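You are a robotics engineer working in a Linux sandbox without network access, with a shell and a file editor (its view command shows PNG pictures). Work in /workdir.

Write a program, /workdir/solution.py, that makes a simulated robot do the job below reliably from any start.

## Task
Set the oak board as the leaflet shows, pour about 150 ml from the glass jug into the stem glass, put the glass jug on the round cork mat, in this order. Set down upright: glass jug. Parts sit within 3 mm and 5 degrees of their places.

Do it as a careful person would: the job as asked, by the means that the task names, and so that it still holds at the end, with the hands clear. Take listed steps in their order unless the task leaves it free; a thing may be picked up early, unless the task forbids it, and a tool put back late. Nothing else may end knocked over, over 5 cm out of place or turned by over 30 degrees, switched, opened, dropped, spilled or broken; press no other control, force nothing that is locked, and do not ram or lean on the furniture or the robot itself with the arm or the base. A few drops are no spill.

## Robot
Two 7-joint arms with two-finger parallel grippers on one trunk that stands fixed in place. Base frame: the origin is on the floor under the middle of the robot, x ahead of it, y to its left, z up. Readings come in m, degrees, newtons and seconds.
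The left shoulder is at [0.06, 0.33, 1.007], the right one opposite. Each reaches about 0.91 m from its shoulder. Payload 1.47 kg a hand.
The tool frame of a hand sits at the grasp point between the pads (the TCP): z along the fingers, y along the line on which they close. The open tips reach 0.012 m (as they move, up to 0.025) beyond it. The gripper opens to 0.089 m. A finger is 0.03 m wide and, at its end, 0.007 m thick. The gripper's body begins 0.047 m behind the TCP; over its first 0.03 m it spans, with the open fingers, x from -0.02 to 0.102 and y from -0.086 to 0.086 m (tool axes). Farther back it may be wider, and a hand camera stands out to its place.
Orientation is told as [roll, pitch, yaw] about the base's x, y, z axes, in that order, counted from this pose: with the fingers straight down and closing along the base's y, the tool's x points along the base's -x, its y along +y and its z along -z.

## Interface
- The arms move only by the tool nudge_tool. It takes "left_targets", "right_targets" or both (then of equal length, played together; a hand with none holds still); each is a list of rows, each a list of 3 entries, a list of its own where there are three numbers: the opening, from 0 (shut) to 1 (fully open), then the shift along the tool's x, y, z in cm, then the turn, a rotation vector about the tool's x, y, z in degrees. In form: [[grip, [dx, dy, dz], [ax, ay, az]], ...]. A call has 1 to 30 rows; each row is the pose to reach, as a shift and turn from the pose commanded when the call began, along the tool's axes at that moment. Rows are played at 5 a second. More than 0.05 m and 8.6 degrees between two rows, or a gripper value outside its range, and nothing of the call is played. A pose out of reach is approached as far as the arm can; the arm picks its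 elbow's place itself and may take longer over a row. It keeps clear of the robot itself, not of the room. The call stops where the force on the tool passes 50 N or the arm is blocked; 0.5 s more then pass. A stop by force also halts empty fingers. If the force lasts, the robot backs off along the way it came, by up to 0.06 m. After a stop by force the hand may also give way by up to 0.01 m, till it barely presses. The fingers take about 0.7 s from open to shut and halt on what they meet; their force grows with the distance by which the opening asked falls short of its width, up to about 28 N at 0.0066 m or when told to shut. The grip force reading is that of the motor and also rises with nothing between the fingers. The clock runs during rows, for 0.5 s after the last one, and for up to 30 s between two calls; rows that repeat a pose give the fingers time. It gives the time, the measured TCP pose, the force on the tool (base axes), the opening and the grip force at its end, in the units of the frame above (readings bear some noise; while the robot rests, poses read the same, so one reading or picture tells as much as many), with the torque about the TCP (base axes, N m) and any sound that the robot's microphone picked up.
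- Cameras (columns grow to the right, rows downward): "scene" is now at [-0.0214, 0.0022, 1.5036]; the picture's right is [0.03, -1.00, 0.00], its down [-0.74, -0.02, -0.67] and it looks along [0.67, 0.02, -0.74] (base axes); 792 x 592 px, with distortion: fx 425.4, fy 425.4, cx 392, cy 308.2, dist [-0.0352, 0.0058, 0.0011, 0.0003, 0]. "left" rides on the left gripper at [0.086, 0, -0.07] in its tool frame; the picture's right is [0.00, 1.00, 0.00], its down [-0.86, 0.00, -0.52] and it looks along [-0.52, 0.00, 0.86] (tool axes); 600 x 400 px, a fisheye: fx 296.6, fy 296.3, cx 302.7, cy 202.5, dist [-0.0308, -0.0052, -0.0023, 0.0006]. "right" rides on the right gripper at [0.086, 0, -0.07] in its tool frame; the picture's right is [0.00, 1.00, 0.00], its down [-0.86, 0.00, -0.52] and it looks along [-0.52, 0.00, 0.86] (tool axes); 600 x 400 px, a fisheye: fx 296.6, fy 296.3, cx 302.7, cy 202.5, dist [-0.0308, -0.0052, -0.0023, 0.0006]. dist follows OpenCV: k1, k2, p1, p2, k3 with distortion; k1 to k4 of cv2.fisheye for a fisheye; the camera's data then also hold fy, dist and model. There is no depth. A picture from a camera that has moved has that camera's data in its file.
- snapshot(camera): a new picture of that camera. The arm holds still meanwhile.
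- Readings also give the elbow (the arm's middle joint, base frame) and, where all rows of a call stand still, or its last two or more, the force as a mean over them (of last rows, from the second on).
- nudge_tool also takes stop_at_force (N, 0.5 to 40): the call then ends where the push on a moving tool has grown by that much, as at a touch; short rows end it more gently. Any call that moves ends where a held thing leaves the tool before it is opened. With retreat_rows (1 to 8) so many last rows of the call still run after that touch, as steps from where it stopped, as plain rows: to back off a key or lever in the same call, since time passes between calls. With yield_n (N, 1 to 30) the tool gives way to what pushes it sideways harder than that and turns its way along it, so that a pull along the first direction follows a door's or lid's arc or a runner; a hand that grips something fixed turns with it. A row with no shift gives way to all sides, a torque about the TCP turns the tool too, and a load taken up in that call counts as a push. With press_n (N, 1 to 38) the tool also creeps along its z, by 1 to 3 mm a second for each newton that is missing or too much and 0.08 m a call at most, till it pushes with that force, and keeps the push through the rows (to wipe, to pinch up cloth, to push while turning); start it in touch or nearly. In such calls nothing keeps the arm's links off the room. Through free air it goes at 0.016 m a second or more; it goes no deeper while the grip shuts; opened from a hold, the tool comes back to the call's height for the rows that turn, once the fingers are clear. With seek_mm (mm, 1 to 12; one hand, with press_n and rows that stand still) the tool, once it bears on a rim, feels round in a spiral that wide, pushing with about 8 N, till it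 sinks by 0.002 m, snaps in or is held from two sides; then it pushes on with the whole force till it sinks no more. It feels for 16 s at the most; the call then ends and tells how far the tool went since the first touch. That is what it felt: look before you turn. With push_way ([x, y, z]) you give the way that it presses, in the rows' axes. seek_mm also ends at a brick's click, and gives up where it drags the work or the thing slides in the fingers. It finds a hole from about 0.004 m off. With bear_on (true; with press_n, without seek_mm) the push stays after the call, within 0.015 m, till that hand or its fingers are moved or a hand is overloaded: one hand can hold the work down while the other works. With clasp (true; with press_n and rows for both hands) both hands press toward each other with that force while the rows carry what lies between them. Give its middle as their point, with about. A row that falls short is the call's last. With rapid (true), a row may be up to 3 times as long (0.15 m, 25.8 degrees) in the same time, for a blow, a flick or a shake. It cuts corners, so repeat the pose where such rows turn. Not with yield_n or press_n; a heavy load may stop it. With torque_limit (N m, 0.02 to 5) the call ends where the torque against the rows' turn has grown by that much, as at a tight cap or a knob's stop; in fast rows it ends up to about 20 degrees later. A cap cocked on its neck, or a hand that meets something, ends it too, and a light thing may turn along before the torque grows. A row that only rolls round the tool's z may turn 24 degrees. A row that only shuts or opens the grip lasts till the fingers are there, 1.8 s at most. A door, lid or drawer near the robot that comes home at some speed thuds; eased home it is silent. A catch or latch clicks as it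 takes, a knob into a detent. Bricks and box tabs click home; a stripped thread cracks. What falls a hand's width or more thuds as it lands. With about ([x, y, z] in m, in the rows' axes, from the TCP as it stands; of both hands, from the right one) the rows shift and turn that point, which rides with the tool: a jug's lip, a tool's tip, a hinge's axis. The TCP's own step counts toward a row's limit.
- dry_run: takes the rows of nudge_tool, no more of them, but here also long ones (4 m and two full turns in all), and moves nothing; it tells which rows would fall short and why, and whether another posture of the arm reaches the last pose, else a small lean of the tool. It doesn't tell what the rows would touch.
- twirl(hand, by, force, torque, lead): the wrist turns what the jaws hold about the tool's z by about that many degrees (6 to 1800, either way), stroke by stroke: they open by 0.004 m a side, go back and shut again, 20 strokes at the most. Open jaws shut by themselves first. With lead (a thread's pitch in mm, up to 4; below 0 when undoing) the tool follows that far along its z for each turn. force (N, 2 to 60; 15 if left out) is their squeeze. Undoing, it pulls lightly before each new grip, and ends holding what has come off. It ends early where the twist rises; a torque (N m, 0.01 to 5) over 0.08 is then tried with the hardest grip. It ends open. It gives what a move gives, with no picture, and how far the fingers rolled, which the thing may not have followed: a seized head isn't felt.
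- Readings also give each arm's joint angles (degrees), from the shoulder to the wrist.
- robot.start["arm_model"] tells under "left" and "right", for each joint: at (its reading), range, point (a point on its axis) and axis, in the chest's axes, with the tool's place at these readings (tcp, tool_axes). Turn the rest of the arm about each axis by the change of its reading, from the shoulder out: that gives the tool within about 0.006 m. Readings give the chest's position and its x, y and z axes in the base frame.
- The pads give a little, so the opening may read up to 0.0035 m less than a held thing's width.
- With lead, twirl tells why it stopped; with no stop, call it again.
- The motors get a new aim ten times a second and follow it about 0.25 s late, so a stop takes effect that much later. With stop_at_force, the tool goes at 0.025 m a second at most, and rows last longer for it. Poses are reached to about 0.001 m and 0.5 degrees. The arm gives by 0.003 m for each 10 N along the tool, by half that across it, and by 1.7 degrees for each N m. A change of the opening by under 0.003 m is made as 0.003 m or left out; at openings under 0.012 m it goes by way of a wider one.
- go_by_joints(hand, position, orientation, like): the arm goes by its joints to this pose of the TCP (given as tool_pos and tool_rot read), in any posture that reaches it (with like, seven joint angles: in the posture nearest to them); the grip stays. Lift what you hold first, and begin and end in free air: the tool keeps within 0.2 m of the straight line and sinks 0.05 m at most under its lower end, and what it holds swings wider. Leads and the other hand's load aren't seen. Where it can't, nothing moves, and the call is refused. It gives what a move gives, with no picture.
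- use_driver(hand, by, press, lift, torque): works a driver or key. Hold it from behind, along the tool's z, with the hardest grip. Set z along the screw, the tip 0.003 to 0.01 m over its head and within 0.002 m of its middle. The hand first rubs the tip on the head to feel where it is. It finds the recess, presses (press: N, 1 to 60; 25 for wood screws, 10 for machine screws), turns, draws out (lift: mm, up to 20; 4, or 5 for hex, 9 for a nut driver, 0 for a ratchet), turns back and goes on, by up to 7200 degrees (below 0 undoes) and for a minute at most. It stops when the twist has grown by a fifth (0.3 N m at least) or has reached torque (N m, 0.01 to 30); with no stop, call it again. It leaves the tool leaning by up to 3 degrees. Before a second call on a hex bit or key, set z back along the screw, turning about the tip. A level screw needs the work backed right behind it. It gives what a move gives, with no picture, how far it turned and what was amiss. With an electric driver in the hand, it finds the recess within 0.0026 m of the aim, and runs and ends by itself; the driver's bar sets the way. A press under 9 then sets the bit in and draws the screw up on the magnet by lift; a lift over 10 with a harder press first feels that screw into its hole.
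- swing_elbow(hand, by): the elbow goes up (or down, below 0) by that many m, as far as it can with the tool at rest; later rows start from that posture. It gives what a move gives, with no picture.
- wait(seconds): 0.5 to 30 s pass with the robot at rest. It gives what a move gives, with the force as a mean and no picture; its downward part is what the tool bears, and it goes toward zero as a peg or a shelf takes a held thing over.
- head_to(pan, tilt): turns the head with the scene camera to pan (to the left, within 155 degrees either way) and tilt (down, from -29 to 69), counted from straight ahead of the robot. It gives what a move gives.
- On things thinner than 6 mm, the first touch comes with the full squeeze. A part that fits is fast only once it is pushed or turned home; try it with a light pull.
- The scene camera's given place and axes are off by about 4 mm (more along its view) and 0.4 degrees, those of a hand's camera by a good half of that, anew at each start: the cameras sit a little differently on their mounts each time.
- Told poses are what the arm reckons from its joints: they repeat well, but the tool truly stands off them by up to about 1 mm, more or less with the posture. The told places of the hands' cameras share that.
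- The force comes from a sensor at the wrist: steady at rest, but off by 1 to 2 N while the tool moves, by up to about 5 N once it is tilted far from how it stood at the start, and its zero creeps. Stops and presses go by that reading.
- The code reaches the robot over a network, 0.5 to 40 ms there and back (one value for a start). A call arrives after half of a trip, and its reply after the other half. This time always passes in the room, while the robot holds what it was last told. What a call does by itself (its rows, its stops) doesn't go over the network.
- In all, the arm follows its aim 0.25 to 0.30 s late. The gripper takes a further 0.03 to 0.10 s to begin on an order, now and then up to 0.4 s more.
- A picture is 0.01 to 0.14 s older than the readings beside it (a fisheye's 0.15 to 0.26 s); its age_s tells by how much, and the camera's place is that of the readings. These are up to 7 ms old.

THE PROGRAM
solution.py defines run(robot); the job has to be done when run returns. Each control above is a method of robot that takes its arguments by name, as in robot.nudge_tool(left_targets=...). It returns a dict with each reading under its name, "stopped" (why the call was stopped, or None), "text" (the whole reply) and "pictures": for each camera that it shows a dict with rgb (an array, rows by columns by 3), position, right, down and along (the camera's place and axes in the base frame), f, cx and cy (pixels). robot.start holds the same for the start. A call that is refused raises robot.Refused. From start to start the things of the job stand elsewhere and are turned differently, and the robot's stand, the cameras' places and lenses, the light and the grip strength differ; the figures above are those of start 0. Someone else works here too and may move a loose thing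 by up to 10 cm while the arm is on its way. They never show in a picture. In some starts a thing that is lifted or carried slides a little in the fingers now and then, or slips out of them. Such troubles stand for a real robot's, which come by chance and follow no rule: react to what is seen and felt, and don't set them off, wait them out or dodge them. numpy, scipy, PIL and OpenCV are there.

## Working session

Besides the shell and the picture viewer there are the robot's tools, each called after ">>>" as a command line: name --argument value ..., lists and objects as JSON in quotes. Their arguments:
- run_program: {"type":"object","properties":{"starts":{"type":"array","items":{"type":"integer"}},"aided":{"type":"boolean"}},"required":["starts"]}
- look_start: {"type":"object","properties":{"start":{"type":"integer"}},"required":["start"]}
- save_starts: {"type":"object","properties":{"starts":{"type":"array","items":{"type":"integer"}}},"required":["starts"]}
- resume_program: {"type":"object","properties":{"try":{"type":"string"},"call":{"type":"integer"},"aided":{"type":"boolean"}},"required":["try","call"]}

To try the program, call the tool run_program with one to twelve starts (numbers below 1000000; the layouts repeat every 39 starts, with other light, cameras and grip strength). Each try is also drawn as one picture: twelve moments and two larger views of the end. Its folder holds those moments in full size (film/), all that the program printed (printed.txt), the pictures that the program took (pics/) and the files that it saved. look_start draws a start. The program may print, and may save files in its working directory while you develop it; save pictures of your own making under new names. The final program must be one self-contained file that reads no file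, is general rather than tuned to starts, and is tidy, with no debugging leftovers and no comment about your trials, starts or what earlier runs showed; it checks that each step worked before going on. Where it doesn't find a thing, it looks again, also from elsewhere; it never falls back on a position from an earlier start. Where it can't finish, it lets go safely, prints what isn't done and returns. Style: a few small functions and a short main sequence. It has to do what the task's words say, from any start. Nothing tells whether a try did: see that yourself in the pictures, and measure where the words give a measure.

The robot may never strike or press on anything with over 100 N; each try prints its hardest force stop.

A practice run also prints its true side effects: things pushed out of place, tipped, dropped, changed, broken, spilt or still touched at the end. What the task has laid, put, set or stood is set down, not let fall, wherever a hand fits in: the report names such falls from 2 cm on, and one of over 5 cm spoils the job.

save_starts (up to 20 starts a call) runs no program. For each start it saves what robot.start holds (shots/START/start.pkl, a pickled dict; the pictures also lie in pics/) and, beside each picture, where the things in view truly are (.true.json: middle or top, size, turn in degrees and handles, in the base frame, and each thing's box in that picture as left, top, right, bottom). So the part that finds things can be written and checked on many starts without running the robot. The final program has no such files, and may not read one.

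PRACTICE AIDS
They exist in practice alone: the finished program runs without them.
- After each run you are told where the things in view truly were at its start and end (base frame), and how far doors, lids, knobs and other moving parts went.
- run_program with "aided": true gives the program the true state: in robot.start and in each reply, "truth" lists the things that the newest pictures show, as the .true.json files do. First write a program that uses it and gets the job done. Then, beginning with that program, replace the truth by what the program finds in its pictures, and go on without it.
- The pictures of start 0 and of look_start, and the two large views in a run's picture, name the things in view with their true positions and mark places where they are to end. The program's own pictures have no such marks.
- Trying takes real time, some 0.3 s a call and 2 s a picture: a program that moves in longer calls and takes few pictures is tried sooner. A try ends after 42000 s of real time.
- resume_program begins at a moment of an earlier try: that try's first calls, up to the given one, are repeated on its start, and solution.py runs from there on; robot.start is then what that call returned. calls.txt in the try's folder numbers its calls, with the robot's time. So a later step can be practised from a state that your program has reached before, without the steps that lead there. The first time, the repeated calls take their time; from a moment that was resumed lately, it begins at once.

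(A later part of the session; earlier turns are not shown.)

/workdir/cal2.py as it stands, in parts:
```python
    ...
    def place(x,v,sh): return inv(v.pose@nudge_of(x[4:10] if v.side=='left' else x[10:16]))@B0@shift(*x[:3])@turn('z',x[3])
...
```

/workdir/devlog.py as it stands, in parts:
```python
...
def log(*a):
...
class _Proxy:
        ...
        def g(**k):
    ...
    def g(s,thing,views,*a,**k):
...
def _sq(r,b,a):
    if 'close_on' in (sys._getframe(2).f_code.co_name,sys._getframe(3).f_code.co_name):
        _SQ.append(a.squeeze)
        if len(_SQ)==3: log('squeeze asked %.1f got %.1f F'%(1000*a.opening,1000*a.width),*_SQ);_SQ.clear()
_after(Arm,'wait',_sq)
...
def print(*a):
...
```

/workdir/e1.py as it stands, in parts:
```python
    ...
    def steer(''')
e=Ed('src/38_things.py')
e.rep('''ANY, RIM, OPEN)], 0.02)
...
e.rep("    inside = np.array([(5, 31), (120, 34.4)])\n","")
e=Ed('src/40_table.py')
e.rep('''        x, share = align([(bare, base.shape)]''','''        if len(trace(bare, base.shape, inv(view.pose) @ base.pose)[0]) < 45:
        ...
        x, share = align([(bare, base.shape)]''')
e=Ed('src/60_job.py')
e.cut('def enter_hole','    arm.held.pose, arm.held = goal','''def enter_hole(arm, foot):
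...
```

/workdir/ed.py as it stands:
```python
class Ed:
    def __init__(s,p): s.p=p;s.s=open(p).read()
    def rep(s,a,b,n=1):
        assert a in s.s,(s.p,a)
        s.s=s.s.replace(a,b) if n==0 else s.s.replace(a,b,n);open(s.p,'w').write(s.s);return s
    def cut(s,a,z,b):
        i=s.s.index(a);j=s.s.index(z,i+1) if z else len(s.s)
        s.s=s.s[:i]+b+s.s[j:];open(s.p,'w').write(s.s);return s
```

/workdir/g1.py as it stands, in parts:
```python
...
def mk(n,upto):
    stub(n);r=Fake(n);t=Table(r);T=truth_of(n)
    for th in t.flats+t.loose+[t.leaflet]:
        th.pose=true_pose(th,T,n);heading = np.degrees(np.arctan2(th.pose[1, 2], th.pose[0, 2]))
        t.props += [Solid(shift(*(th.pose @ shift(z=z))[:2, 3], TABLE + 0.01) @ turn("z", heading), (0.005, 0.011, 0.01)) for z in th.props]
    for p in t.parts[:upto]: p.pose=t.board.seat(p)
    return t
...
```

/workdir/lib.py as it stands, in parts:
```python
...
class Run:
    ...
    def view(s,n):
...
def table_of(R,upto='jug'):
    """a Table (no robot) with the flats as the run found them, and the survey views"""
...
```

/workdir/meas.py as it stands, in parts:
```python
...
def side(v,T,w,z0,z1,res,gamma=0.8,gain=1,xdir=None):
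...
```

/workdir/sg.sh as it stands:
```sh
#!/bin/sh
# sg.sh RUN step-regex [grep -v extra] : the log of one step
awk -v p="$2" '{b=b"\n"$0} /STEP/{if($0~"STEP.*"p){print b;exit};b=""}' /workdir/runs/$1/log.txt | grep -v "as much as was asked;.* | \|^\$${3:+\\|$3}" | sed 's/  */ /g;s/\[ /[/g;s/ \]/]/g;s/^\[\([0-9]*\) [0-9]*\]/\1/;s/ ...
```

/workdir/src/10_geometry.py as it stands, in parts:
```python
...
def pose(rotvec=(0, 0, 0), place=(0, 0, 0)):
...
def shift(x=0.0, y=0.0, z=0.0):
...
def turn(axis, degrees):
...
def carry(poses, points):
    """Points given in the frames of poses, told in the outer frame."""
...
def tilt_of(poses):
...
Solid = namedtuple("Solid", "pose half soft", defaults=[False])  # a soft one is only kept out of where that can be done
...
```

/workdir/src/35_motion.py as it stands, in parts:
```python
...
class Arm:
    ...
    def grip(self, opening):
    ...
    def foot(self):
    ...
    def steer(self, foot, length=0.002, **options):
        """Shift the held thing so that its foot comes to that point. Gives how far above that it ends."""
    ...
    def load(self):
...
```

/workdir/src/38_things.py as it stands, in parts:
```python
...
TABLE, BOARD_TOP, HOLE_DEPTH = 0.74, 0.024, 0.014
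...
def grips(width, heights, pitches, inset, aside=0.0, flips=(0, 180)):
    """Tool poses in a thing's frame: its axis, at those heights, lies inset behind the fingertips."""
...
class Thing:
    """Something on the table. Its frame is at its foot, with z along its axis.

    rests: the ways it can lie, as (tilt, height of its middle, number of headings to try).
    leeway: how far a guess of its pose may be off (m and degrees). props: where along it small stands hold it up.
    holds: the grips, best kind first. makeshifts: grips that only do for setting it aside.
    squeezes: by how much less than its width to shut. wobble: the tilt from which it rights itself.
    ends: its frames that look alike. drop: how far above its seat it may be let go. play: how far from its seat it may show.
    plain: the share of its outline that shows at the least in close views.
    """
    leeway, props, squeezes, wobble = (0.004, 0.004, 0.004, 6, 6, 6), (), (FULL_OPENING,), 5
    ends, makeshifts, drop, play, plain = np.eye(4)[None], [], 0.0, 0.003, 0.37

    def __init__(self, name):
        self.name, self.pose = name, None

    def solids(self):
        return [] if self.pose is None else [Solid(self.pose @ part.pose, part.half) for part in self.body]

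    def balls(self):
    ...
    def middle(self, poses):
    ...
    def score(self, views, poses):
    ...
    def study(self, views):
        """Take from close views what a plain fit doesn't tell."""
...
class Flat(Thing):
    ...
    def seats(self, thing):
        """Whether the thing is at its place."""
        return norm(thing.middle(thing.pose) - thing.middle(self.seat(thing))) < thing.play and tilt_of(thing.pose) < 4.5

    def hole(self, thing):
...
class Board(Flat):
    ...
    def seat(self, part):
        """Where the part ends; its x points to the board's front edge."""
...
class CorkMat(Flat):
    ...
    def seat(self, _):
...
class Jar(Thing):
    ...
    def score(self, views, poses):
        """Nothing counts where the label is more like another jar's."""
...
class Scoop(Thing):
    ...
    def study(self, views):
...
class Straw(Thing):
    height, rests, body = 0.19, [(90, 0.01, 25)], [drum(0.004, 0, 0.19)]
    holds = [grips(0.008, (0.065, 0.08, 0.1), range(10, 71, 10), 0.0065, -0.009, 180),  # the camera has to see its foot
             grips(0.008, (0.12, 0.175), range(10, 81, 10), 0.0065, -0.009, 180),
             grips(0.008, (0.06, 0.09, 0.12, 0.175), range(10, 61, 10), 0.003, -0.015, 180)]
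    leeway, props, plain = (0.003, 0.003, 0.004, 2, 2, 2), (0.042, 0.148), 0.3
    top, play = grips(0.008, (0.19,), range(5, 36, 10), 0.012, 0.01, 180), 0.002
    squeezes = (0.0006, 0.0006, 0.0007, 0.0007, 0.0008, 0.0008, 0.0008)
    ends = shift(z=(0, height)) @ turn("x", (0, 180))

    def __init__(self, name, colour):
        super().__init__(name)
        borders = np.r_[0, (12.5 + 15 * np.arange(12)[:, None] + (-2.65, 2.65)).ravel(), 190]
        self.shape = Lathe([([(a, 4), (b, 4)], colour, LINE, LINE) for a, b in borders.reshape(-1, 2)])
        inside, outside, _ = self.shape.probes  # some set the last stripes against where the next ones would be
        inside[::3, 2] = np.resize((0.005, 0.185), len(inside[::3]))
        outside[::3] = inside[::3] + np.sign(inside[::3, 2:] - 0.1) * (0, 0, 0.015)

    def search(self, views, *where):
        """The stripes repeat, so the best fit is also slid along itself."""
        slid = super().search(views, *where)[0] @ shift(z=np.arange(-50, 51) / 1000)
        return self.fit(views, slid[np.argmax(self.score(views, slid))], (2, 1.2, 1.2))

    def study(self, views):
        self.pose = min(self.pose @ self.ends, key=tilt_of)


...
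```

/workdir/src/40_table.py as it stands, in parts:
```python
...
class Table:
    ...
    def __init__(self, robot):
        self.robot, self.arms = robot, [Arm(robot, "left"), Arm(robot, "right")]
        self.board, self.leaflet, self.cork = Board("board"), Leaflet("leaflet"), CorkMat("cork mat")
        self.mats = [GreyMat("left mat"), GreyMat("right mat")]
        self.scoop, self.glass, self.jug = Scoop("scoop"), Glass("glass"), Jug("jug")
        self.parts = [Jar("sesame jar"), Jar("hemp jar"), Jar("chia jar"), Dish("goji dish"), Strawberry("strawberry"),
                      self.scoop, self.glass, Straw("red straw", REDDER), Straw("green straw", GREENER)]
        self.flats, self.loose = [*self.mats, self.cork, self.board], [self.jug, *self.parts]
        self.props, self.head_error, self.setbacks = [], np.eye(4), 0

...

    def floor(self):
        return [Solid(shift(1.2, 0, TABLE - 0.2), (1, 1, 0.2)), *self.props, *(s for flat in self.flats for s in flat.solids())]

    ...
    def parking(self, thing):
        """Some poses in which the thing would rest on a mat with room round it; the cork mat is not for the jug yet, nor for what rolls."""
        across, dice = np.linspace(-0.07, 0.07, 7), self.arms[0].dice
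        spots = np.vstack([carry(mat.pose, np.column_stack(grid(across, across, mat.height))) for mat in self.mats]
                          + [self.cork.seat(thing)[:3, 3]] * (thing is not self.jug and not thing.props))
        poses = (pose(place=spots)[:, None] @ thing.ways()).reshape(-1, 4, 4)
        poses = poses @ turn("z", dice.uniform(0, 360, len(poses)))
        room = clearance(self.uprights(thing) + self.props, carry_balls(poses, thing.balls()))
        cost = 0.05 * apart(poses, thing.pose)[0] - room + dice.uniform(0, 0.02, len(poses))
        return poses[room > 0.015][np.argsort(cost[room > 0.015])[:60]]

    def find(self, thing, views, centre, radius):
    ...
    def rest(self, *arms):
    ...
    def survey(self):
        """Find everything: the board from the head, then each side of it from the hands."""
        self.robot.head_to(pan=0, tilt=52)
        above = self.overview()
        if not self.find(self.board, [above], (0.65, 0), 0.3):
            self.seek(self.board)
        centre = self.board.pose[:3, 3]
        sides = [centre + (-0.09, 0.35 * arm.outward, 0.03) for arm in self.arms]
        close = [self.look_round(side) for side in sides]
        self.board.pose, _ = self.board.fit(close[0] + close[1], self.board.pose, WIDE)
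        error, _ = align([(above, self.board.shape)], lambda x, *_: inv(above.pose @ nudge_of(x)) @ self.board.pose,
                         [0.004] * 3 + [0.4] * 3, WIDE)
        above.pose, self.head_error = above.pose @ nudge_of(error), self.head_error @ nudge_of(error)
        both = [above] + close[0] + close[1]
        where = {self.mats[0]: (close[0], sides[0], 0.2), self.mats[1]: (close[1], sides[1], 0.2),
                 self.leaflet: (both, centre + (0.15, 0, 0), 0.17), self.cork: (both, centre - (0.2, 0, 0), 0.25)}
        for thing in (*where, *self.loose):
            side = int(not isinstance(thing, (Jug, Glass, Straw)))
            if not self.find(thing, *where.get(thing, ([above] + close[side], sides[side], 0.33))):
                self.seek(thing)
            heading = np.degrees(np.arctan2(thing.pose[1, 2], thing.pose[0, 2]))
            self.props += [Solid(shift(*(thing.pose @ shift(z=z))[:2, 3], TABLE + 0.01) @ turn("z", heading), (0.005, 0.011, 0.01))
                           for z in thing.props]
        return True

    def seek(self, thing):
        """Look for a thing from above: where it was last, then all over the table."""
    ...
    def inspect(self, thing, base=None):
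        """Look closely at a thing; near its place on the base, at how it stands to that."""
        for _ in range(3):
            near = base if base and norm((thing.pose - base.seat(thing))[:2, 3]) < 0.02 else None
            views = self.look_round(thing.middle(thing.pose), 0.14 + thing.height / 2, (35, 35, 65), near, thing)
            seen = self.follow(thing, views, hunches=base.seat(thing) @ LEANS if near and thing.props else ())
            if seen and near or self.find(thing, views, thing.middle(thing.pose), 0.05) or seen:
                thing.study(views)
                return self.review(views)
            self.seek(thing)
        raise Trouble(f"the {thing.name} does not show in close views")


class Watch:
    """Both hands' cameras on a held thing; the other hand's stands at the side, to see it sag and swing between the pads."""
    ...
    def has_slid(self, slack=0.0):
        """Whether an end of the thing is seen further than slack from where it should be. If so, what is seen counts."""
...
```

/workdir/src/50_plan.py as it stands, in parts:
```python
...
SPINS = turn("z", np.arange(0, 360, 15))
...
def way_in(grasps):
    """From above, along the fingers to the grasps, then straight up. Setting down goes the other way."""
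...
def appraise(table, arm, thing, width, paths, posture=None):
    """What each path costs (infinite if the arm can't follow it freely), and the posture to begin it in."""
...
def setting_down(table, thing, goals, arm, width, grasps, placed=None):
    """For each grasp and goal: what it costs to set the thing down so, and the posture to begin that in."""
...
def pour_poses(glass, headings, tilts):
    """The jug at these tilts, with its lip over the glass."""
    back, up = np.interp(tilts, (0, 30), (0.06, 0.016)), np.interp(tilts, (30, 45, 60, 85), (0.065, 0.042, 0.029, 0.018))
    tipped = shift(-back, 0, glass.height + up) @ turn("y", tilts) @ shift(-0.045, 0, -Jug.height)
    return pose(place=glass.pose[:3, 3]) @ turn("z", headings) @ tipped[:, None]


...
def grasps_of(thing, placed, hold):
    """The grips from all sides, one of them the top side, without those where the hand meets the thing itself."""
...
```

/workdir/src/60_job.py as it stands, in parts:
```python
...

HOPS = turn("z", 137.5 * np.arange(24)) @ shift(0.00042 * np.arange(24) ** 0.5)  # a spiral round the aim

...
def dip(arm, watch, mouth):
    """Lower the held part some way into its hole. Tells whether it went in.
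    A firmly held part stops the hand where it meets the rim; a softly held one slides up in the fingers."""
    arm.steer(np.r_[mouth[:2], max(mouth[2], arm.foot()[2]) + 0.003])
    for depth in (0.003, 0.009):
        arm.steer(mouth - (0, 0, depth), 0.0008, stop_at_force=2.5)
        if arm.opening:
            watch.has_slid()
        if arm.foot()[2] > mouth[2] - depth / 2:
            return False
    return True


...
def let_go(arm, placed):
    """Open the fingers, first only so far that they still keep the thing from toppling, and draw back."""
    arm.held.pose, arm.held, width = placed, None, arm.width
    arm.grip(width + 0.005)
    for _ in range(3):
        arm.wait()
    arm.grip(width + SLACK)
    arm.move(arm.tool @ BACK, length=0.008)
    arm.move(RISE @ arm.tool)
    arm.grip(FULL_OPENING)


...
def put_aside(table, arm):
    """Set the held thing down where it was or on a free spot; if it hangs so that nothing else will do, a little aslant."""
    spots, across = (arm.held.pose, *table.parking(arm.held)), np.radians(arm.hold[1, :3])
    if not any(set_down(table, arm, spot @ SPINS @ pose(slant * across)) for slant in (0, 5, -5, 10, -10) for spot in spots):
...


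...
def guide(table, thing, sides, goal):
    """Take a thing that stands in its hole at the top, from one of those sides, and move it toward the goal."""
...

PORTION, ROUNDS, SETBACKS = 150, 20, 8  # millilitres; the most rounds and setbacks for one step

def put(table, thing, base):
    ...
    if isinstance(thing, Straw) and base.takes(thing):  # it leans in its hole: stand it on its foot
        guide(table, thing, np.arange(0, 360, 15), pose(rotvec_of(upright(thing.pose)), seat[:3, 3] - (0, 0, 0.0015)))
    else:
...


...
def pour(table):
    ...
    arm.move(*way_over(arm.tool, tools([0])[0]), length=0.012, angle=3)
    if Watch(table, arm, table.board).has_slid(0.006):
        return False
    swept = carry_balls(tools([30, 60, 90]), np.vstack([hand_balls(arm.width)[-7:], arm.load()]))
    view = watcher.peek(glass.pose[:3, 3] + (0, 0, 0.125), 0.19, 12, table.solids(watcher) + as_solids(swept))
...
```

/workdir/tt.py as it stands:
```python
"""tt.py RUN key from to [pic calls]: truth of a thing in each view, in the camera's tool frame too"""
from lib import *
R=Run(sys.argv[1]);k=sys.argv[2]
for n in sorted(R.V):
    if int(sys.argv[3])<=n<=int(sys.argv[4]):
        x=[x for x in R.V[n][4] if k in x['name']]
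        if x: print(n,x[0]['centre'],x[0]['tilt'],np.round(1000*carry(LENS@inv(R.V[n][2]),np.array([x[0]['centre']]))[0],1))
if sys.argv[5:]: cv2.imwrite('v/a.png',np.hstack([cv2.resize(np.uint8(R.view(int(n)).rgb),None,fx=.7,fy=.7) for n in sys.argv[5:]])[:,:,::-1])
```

View /workdir/v/a.png

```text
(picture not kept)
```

```bash
cd /workdir; W=120 ./sg.sh 044_start216 "scoop" "squeeze\|anchor\|find\|DIP False" | head -22; echo; W=110 ./sg.sh 044_start217 "red straw" "squeeze\|anchor\|find\|GUIDE\|closed" | sed -n 8,26p; grep -h -B9 "did not find the green" runs/044_start2[13]3/log.txt | cut -c1-100 | sed 's/squeeze asked//' | awk '/follow|plan|GUIDE/{print;next}{printf("%s/%s ",$5,$8)}'
```

```text
565 follow scoop False 0.70 0.31 err [0.5 1.1 1.8] tilt 87.6/94
565 T: no way to take the scoop
576 follow scoop + 0.80 0.80 err [0.5 -0.4 -0.3] tilt 94.3/94
576 T: no way to take the scoop
576 STEP face scoop False

618 watch [0.5 0.4 0.] 0.3deg sh 0.54 err [2.6 -1. -1.4] tilt 0.2/179 
618 DIP + [0.4 -0.3 -8.9] slide -0.0
618 ENTER +
622 steer off [-0.4 0.9 0.6] [0.11, 0.33, 1.33]
636 letgo tilts [179, 180, 171, 171, 171, 171]
645 follow red straw + 0.51 0.40 err [0.4 -0.6 1.] tilt 9.3/171
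645 not seated red straw [-0.8 0.3 2.5] [2.8 9.1 -44.8] err [11.7 -9.9 -0.2] tilt 0.0/171
651 follow red straw + 0.42 0.57 err [-0. 0.5 1.] tilt 9.3/171
687 letgo tilts [180, 180, 179, 180, 179, 179]
696 follow red straw + 0.49 0.34 err [-1.5 0.5 1.2] tilt 0.6/180
696 not seated red straw [-0.8 0.2 2.4] [0.1 0.6 -45.] err [-1.3 0.1 -1.2] tilt 0.0/180
702 follow red straw + 0.46 0.40 err [-0.4 -0.2 1.2] tilt 0.6/180
728 letgo tilts [180, 180, 180, 180, 180, 180]
738 follow red straw + 0.51 0.40 err [-0.2 -0.3 0.9] tilt 0.1/180
738 not seated red straw [-0.2 0.2 2.1] [-0.1 -0. -45.] err [-0.3 0.1 -1.2] tilt 0.0/180
744 follow red straw + 0.46 0.45 err [-0.1 0.4 0.9] tilt 0.1/180
780 letgo tilts [180, 180, 180, 180, 180, 180]
789 follow red straw + 0.48 0.42 err [-0.2 0. 0.8] tilt 0.2/180
789 not seated red straw [0.6 -0.1 2.] [-0.2 0.1 -45.] err [0.7 0.1 -1.2] tilt 0.0/180
[929 1361] GUIDE 2.9 cost 0.6 left
[935 1373] follow green straw True score 0.52 share 0.53 err [-0.4 -0.4  1. ] tilt 2.9/3 0.0s
7.2/0.2 6.4/0.1 7.2/0.0 6.4/0.1 7.2/0.0 6.4/0.1 7.2/0.0 the/not / [738 1089] GUIDE 4.0 cost 0.6 left
[744 1099] follow green straw True score 0.50 share 0.54 err [ 0.2 -1.2  2. ] tilt 4.0/4 0.0s
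7.5/0.0 7.5/0.1 7.2/0.0 6.9/0.1 7.5/0.1 7.2/0.1 6.3/0.1 the/not 
```

```bash
cd /workdir; cat > q.py <<'E'
from ed import Ed
e=Ed('src/38_things.py')
e.rep('''    top, play = grips(0.008, (0.19,), range(5, 36, 10), 0.012, 0.01, 180), 0.002
''','''    top, play, lean = grips(0.008, (0.19,), range(5, 36, 10), 0.012, 0.004, 180), 0.004, 1.2
''')
e.rep('''    ends, makeshifts, drop, play, plain = np.eye(4)[None], [], 0.0, 0.003, 0.37''','''    ends, makeshifts, drop, play, lean, plain = np.eye(4)[None], [], 0.0, 0.003, 4.5, 0.37''')
e.rep(''' play: how far from its seat it may show.
    plain:''','''
    play, lean: how far from its seat and from upright it may show. plain:''')
e.rep('''        return norm(thing.middle(thing.pose) - thing.middle(self.seat(thing))) < thing.play and tilt_of(thing.pose) < 4.5
''','''        off = thing.middle(thing.pose) - thing.middle(self.seat(thing))
        return norm(off * (1, 1, 0.5)) < thing.play and tilt_of(thing.pose) < thing.lean
''')
e.rep('"""Whether the thing is at its place."""','"""Whether the thing is at its place; heights show less well than the rest."""')
Ed('src/40_table.py').rep('- room + dice','- room - 0.005 * (tilt_of(poses) < 1) + dice')
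e=Ed('src/60_job.py')
e.rep('''    """Open the fingers, first only so far that they still keep the thing from toppling, and draw back."""
    arm.held.pose, arm.held, width = placed, None, arm.width
    arm.grip(width + 0.005)
''','''    """Open the fingers, first only so far that they still keep the thing from toppling, and draw back.
    If it has sagged between them, they go down to where they took it, lest it hang on them."""
    arm.held.pose, arm.held, width = placed, None, arm.width
    sag = 0 if arm.opening else arm.foot()[2] - placed[2, 3]
    arm.grip(width + 0.005)
    if sag > 0.003:
        arm.steer(arm.foot() - (0, 0, sag), stop_at_force=3)
''')
e.rep('''    """Set the held thing down where it was or on a free spot; if''','''    """Set the held thing down on a free spot or where it was; if''')
e.rep('(arm.held.pose, *table.parking(arm.held))','(*table.parking(arm.held), arm.held.pose)')
E
python3 q.py; cat > g5.py <<'E'
from g1 import *
import pickle
def logged(run,n,call):
    t=mk(n,0);F=pickle.load(open('runs/%s/log.pkl'%run,'rb'))['fits'];t.props=[]
    for th in t.flats+t.loose+[t.leaflet]:
        f=[x for x in F if x[1]==th.name and x[0]<=call];th.pose=f[0][2];heading = np.degrees(np.arctan2(th.pose[1, 2], th.pose[0, 2]))
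        t.props += [Solid(shift(*(th.pose @ shift(z=z))[:2, 3], TABLE + 0.01) @ turn("z", heading), (0.005, 0.011, 0.01)) for z in th.props]
        if th in t.loose: th.pose=f[-1][2]
    return t
if __name__=='__main__':
  for run,n,c in (('044_start216',21,576),('043_start177',21,420),('044_start198',3,468)):
    t=logged(run,n,c);s=t.scoop;print(run,s.pose[:3,3].round(4),tilt_of(s.pose).round(1),t.mats[1].pose[2,3].round(4),[np.round(1000*carry(inv(s.pose),p.pose[None,:3,3])[0]) for p in t.props[:2]])
    for a in t.arms:
        for h in s.holds:
            G=grasps_of(s,s.pose,h);c1,_=appraise(t,a,s,h.width,way_in(s.pose@G));ok=np.isfinite(c1)
            print(a.side[0],ok.sum(),ok.any() and setting_down(t,s,t.board.seat(s)@SPINS,a,h.width,G[ok])[0].min().round(1),end=' | ')
    print()
E
python3 g5.py
```

```text
044_start216 [ 0.5942 -0.1868  0.7641] 94.3 0.7401 [array([ 9.,  3., 76.]), array([11., -0., 41.])]
l 0 False | l 0 False | l 0 False | r 0 False | r 0 False | r 0 False | 
043_start177 [ 0.5931 -0.187   0.7655] 94.7 0.74 [array([ 2., 14., 15.]), array([ 1., 11., 50.])]
l 0 False | l 0 False | l 0 False | r 6 1.5 | r 42 1.5 | r 37 1.3 | 
044_start198 [0.5713 0.0162 0.77  ] 85.7 0.7403 [array([  -1.,  -60., -288.]), array([  -3.,  -79., -317.])]
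l 0 False | l 0 False | l 3 0.6 | r 0 False | r 0 False | r 1 inf | 
```

```bash
cd /workdir && cat > q.py <<'E'
from ed import Ed
e=Ed('src/40_table.py')
e.rep('self.props, self.head_error, self.setbacks = [], np.eye(4), 0','self.perches, self.head_error, self.setbacks = {}, np.eye(4), 0')
e.rep('''    def floor(self):
''','''    def props(self):
        """The small stands on which the rods lay at first."""
        return [Solid(shift(*(perch @ shift(z=z))[:2, 3], TABLE + 0.01) @ turn("z", np.degrees(np.arctan2(perch[1, 2], perch[0, 2]))),
                      (0.005, 0.011, 0.01)) for thing, perch in self.perches.items() for z in thing.props]

    def floor(self):
''')
e.rep('*self.props, ','*self.props(), ').rep('+ self.props,','+ self.props(),')
e.cut('            heading = np.degrees(np.arctan2(thing.pose[1, 2]','        return True\n\n    def seek','            self.perches[thing] = thing.pose\n')
e.rep('''                thing.study(views)
''','''                thing.study(views)
                if norm(thing.middle(thing.pose) - thing.middle(self.perches[thing])) < 0.012:
                    self.perches[thing] = thing.pose
''')
Ed('g1.py').cut("        t.props +=","    for p in t.parts","        t.perches[th]=th.pose\n")
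Ed('g5.py').cut("        t.props +=","        if th in t.loose","        t.perches[th]=th.pose\n").rep(';t.props=[]','')
E
python3 q.py; grep "find scoop" runs/044_start*/log.txt | awk '!s[$1 ~ /x/ ? 0 : substr($1,1,18)]++' | cut -c14-130 | sed 's/.log.txt//;s/  */ /g'; W=125 ./sg.sh 044_start198 "scoop" "squeeze\|anchor\|find" | awk '/DIP False/{n++;if(n>3)next}1' | head -24
```

```text
t196:[27 34] find scoop True score 0.83 share 0.72 err [ 0.2 -0.2 0.3] tilt 93.2/95 2.5s
371 follow scoop + 0.81 0.79 err [1.5 -0.1 1.1] tilt 94.3/94
371 plan scoop cost 1.77 right 0.012 pitch 45 camup -0.7 z 0.045 [-6. -5. -18. 143. 50. 69. -137.]
377 follow scoop + 0.57 0.79 err [1.1 -1.1 1.1] tilt 94.4/94
383 closed 12.2 F 23.2
405 watch [0.8 -1.9 -0.3] 2.5deg sh 0.76 err [0.9 1.6 1.6] tilt 2.2/0 side 0.8 0.26
409 watch [0.9 0.9 -2.6] 2.2deg sh 0.68 err [1.1 3.6 -1.3] tilt 1.7/0 
413 watch [0.7 1.6 -2.1] 1.3deg sh 0.66 err [1.4 4.8 -3.2] tilt 1.3/2 
419 DIP + [0.1 -0.1 -4.5] slide 0.0
419 ENTER +
424 steer off [0.1 -0.1 39.5] [-0.22, 0.26, 0.85]
426 steer off [0.1 -0.1 39.5] [-0.02, 0.0, 0.91]
446 follow scoop False -0.04 0.20 err [-28.2 -31.9 24.1] tilt 0.2/86
468 follow scoop + 0.43 0.75 err [0.5 -0.2 0.5] tilt 85.7/86
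468 not seated scoop [1.6 1.3 19.6] [96. 49.9 -111.6] err [-28.2 -33.3 23.5] tilt 0.1/86
468 T: no way to take the scoop
478 follow scoop + 0.42 0.70 err [0.3 -0.2 0.6] tilt 85.6/86
478 not seated scoop [1.8 1.2 19.6] [-10.5 -95. 79.8] err [-28.2 -33.3 23.5] tilt 0.1/86
478 plan scoop cost 3.90 left 0.012 pitch 65 camup -0.4 z 0.056 [-4. 62. 15. 50. 40. 101. -138.]
485 follow scoop + 0.34 0.75 err [0.6 0.1 0.6] tilt 85.6/86
491 closed 12.2 F 23.2
493 REFUSED go_by_joints it found no way there; nothing moved
512 watch [-0.7 0.7 0.5] 1.2deg sh 0.69 err [0.6 0.7 1.4] tilt 1.1/0 side 1.0 0.26
516 watch [-0.7 0.8 0.5] 1.0deg sh 0.70 err [0.6 -0.1 2.5] tilt 0.8/0 
520 watch [0.4 -0.4 -0.2] 0.2deg sh 0.75 err [0. 0. 1.6] tilt 0.2/1 
```

```bash
cd /workdir && cat > sm.sh <<'E'
#!/bin/sh
# sm.sh RUN : dips per part, straw tilts after release, last filling
for d in /workdir/runs/$1*; do echo "${d##*start}: $(awk '/\] plan /{n=substr($4,1,3);if(n==p)printf("+");p=n} /DIP/{d++} /ENTER/{printf("%s%d%s ",n,d,($4=="True"?"":"F"));d=0} /ADOPT/{printf("A ")} /GUIDE/{printf("g")} /letgo/{x=$NF;gsub(/\]/,"",x);x+=0;if(x>90)x=180-x;printf("(%s)",x)} /\] filling/{f=$4} END{printf(" pour %s ",f)}' $d/log.txt | cut -c1-${W:-200})"; done
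E
chmod +x sm.sh; ./sm.sh 044
```

```text
196: ses1 hem1 chi1 goj1 sco1 gg pour  
198: ses1 hem1 chi2 goj1 sco1 +sco1 ggla1 A red1 (8)g(1)gre2 (8)g(8)g(10)g(8)g(8)g(9)g(10)g(10)g(10)g(3)gg(10)g(9)g(8)g(10)g(0)+ pour 103 
203: +ses1 hem1 chi2 goj1 sco1 gggla3 red1 (0)gre1 (1)+ pour 147 
205: ses1 hem24F +chi2 goj1 sco1 ggla1 red1 (9)g(9)g(9)g(0) pour  
207: ses1 hem2 chi1 goj2 sco3 g+gla1 red1 (10)g(10)g(1)gre1 (8)g(10)g(0)+A A A  pour 149 
213: ses1 hem1 chi1 goj1 sco2 g+gla1 red1 (0)gre1 (8)g(9)g(9)g(3)gg(0)+ pour 130 
216: ses1 hem8 chi24F +chi1 goj1 gla11 red1 (0)gre1 (1)g(2)gg(8)g(8)g(8)g(10)g(1)+A  pour 100 
217: ses1 hem1 chi1 goj2 sco1 ggla1 red1 (9)g(1)g(0)g(0)g(2)g(7)g(0)g(0)g(7)g(1)g(1)g(7)g(9)g(0)g(7)g(0)g(1)g(2)g(0)g(8)gre1 (10)g(2)g(0)g(1)g(8)g(9)g(10)g(9)g(0)g(8)g(10)g(10)g(0)gg(10)g(10)g(1)g(10)g(10)
221: ses1 hem2 chi1 goj1 sco1 gg++gla1 red24F (90)+red4 (8)g(0)gre1 (9)g(0) pour 130 
226: ses1 hem1 chi1 goj1 +sco1 ggla1 red3 (7)g(0)gre1 (3)g(8)g(8)g(8)g(1)gg(1)+ pour 117 
230: ses2 ++hem1 chi24F +chi2 +goj2 sco12 gggla1 red2 (0)gre1 (7)g(10)g(0)+ pour 139 
233: ses1 hem1 chi1 goj1 sco1 ggla1 red1 (0)gre1 (4)gg(8)g(8)g(8)g(10)g(0)+ pour 140 
```

```bash
cd /workdir && for s in 198 216 233 217; do grep -h "letgo" runs/044_start$s/log.txt | python3 -c "
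import sys,re
print($s,*[''.join('%x'%min(15,x,180-x) for x in eval(l.split('tilts')[1])[:3]) for l in sys.stdin])"; done; grep -h "watch" runs/044_start207/log.txt | tail -4 | cut -c1-130; W=110 ./sg.sh 044_start221 "red straw" "squeeze\|anchor\|find\|follow\|DIP" | head -7;  for s in 216 230; do n=$(grep -B60 -m1 "ENTER False" runs/044_start$s/log.txt | grep closed | tail -1 | tr -d '[' | cut -d' ' -f1); python3 tt.py 044_start$s chia $n $((n+18)) | sed -n '1p;$p'; done
```

```text
198 134 011 088 008 0aa 008 088 039 1aa 002 0aa 013 01a 023 088 aaa 000
216 000 011 022 018 108 088 0aa 011
233 011 044 088 018 008 0aa 000
217 109 001 000 000 002 377 000 000 017 010 000 003 013 000 117 000 001 012 000 018 1aa 001 100 101 188 103 13a 099 000 188 11a 0aa 000 00a 01a 011 1aa 0aa 099
[1056 1551] watch ADOPT [-0.7  0.7 -7.7] 0.5deg sh 0.37 err [ 15.6  -3.8 -32.7] tilt 0.1/3 side 1.0 0.27
[1064 1564] watch UNSEEN [ 3.6  4.6 -4.5] 4.1deg sh 0.31 err [ 18.6  -3.1 -37. ] tilt 4.1/3 side 1.0 0.27
    return tip(arm, tools, lambda: glass.filling(watcher.look()))
    return tip(arm, tools, lambda: glass.filling(watcher.look()))
683 plan red straw cost 3.69 left 0.008 pitch 50 camup -0.6 z 0.183 [19. 10. -24. 153. -5. -32. 8.]
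696 closed 7.0 F 1.8
717 watch [0.9 1.5 1.] 0.8deg sh 0.56 err [-0.9 1.1 -0.4] tilt 0.9/180 side 0.9 0.31
721 watch [2.2 3.3 0.7] 1.4deg sh 0.57 err [-0.3 1.9 -0.8] tilt 1.5/180 
725 watch [0.3 0.1 -0.2] 0.3deg sh 0.54 err [0.5 1.2 -1.] tilt 0.2/179 
731 watch [-0.4 -1.7 2.2] 1.2deg sh 0.57 err [0.1 2.5 -0.8] tilt 1.0/179 SLID [-4. 0. -1.] 
737 watch [-0.4 -0.4 2.1] 0.3deg sh 0.63 err [0.7 1.5 -0.3] tilt 1.3/179 SLID [-4. 0. -3.] 
228 [0.586, -0.32, 0.79] 0 [19.8  0.7 25.2]
241 [0.815, -0.062, 0.834] 0 [19.2  0.7 24.3]
241 [0.506, -0.498, 0.791] 0 [-3.1 -1.2 43.2]
254 [0.656, -0.14, 0.832] 0 [-1.8 -1.3 43.5]
```

```bash
cd /workdir && cat > q.py <<'E'
from ed import Ed
e=Ed('src/60_job.py')
e.rep('''    if Watch(table, arm, table.board).has_slid(0.006):
        return False
''','')
e.rep('np.arange(24)) @ shift(0.00042 * np.arange(24) ** 0.5)','np.arange(16)) @ shift(0.00045 * np.arange(16) ** 0.5)')
e.rep('mouth[2] - depth / 2:','mouth[2] - 0.7 * depth:')
e.rep('150, 20, 8 ','150, 30, 8 ')
e.rep('guide(table, thing, np.arange(0, 360, 15), pose','sides = table.arms[0].dice.uniform(0, 360, 14)\n        guide(table, thing, sides, pose')
Ed('src/50_plan.py').rep('(0.06, 0.016))','(0.06, 0.008))')
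E
python3 q.py
cat > g6.py <<'E'
from lib import *
for run in sorted(glob.glob('runs/044*')):
    R=Run(run[5:]);t,V=table_of(R);t.perches={};g=t.glass;g.rests=[(0,.085,1),(72,.025,20)];t.jug.pose=[f for f in R.fits if f[1]=='jug'][0][2]
    F=[f for f in R.fits if f[1]=='glass']
    for f in F[:1]+[f for f in F if '196' in run and f[0] in (568,636)]:
        W=[R.view(v[0]) for v in f[3]];c=np.array([x for w in W for x in w.truth if 'stem' in x['name']][0]['centre']);g.pose=None;t0=time.time()
        ok=t.find(g,W,c+(.05,.05,0),.33);print(run[-3:],f[0],ok and (np.round(1000*(g.middle(g.pose)-c)),int(tilt_of(g.pose)),round(float(g.score(W,g.pose)),2)),'%.0fs'%(time.time()-t0),end='; ')
E
python3 g6.py 2>&1 | sed 's/array//g;s/  */ /g'
```

```text
196 27 (([0., 0., 1.]), 0, 0.57) 3s; 196 568 (([-0., -2., 0.]), 73, 0.59) 3s; 196 636 (([140., 15., -1.]), 80, 0.58) 2s; 198 26 (([ 0., -0., 0.]), 0, 0.66) 2s; 203 26 (([1., 0., 0.]), 0, 0.7) 2s; 205 27 (([ 2., -1., 1.]), 0, 0.6) 2s; 207 26 (([-0., 0., -0.]), 0, 0.58) 2s; 213 27 (([1., 0., 0.]), 0, 0.61) 2s; 216 28 (([1., 0., 1.]), 0, 0.5) 2s; 217 26 (([ 1., 1., -0.]), 0, 0.7) 2s; 221 27 (([ 0., 1., -0.]), 0, 0.63) 2s; 226 27 (([1., 1., 1.]), 0, 0.52) 2s; 230 26 (([0., 1., 1.]), 0, 0.7) 2s; 233 28 (([0., 0., 1.]), 0, 0.59) 2s; 
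```

```bash
cd /workdir && ls && wc -l src/*.py
```

```text
__pycache__
an.py
an2.py
base0.py
build.sh
cal1.py
cal2.py
cal3.py
cal4.py
cam.py
collect.py
collect2.py
dbg.py
det.py
dev1.py
devlog.py
e1.py
ed.py
exp1.py
exp2.py
exp3.py
exp4.py
exp5.py
exp6.py
fake.py
film.py
fs.py
g1.py
g2.py
g3.py
g4.py
g5.py
g6.py
gl.py
handle_test.py
holds.py
jg.py
kin.py
lean.py
lg.sh
lib.py
lv.py
lv2.py
meas.py
meas2.py
mont.py
o.py
only.py
ortho.py
pics
pr.py
q.py
runs
sg.sh
shots
show.py
sl.py
sm.sh
sol_exp2.py
solution.py
src
src_bak1
src_bak2
src_bak3
src_bak4
src_bak5
st.py
start0
t.out
t.py
t2.py
td.py
tr.sh
tt.py
v
wt.py
wv.py
wz.py
  121 src/10_geometry.py
  138 src/20_vision.py
  125 src/22_shapes.py
  101 src/30_arm.py
  189 src/35_motion.py
  284 src/38_things.py
  222 src/40_table.py
  134 src/50_plan.py
  294 src/60_job.py
 1608 total
```

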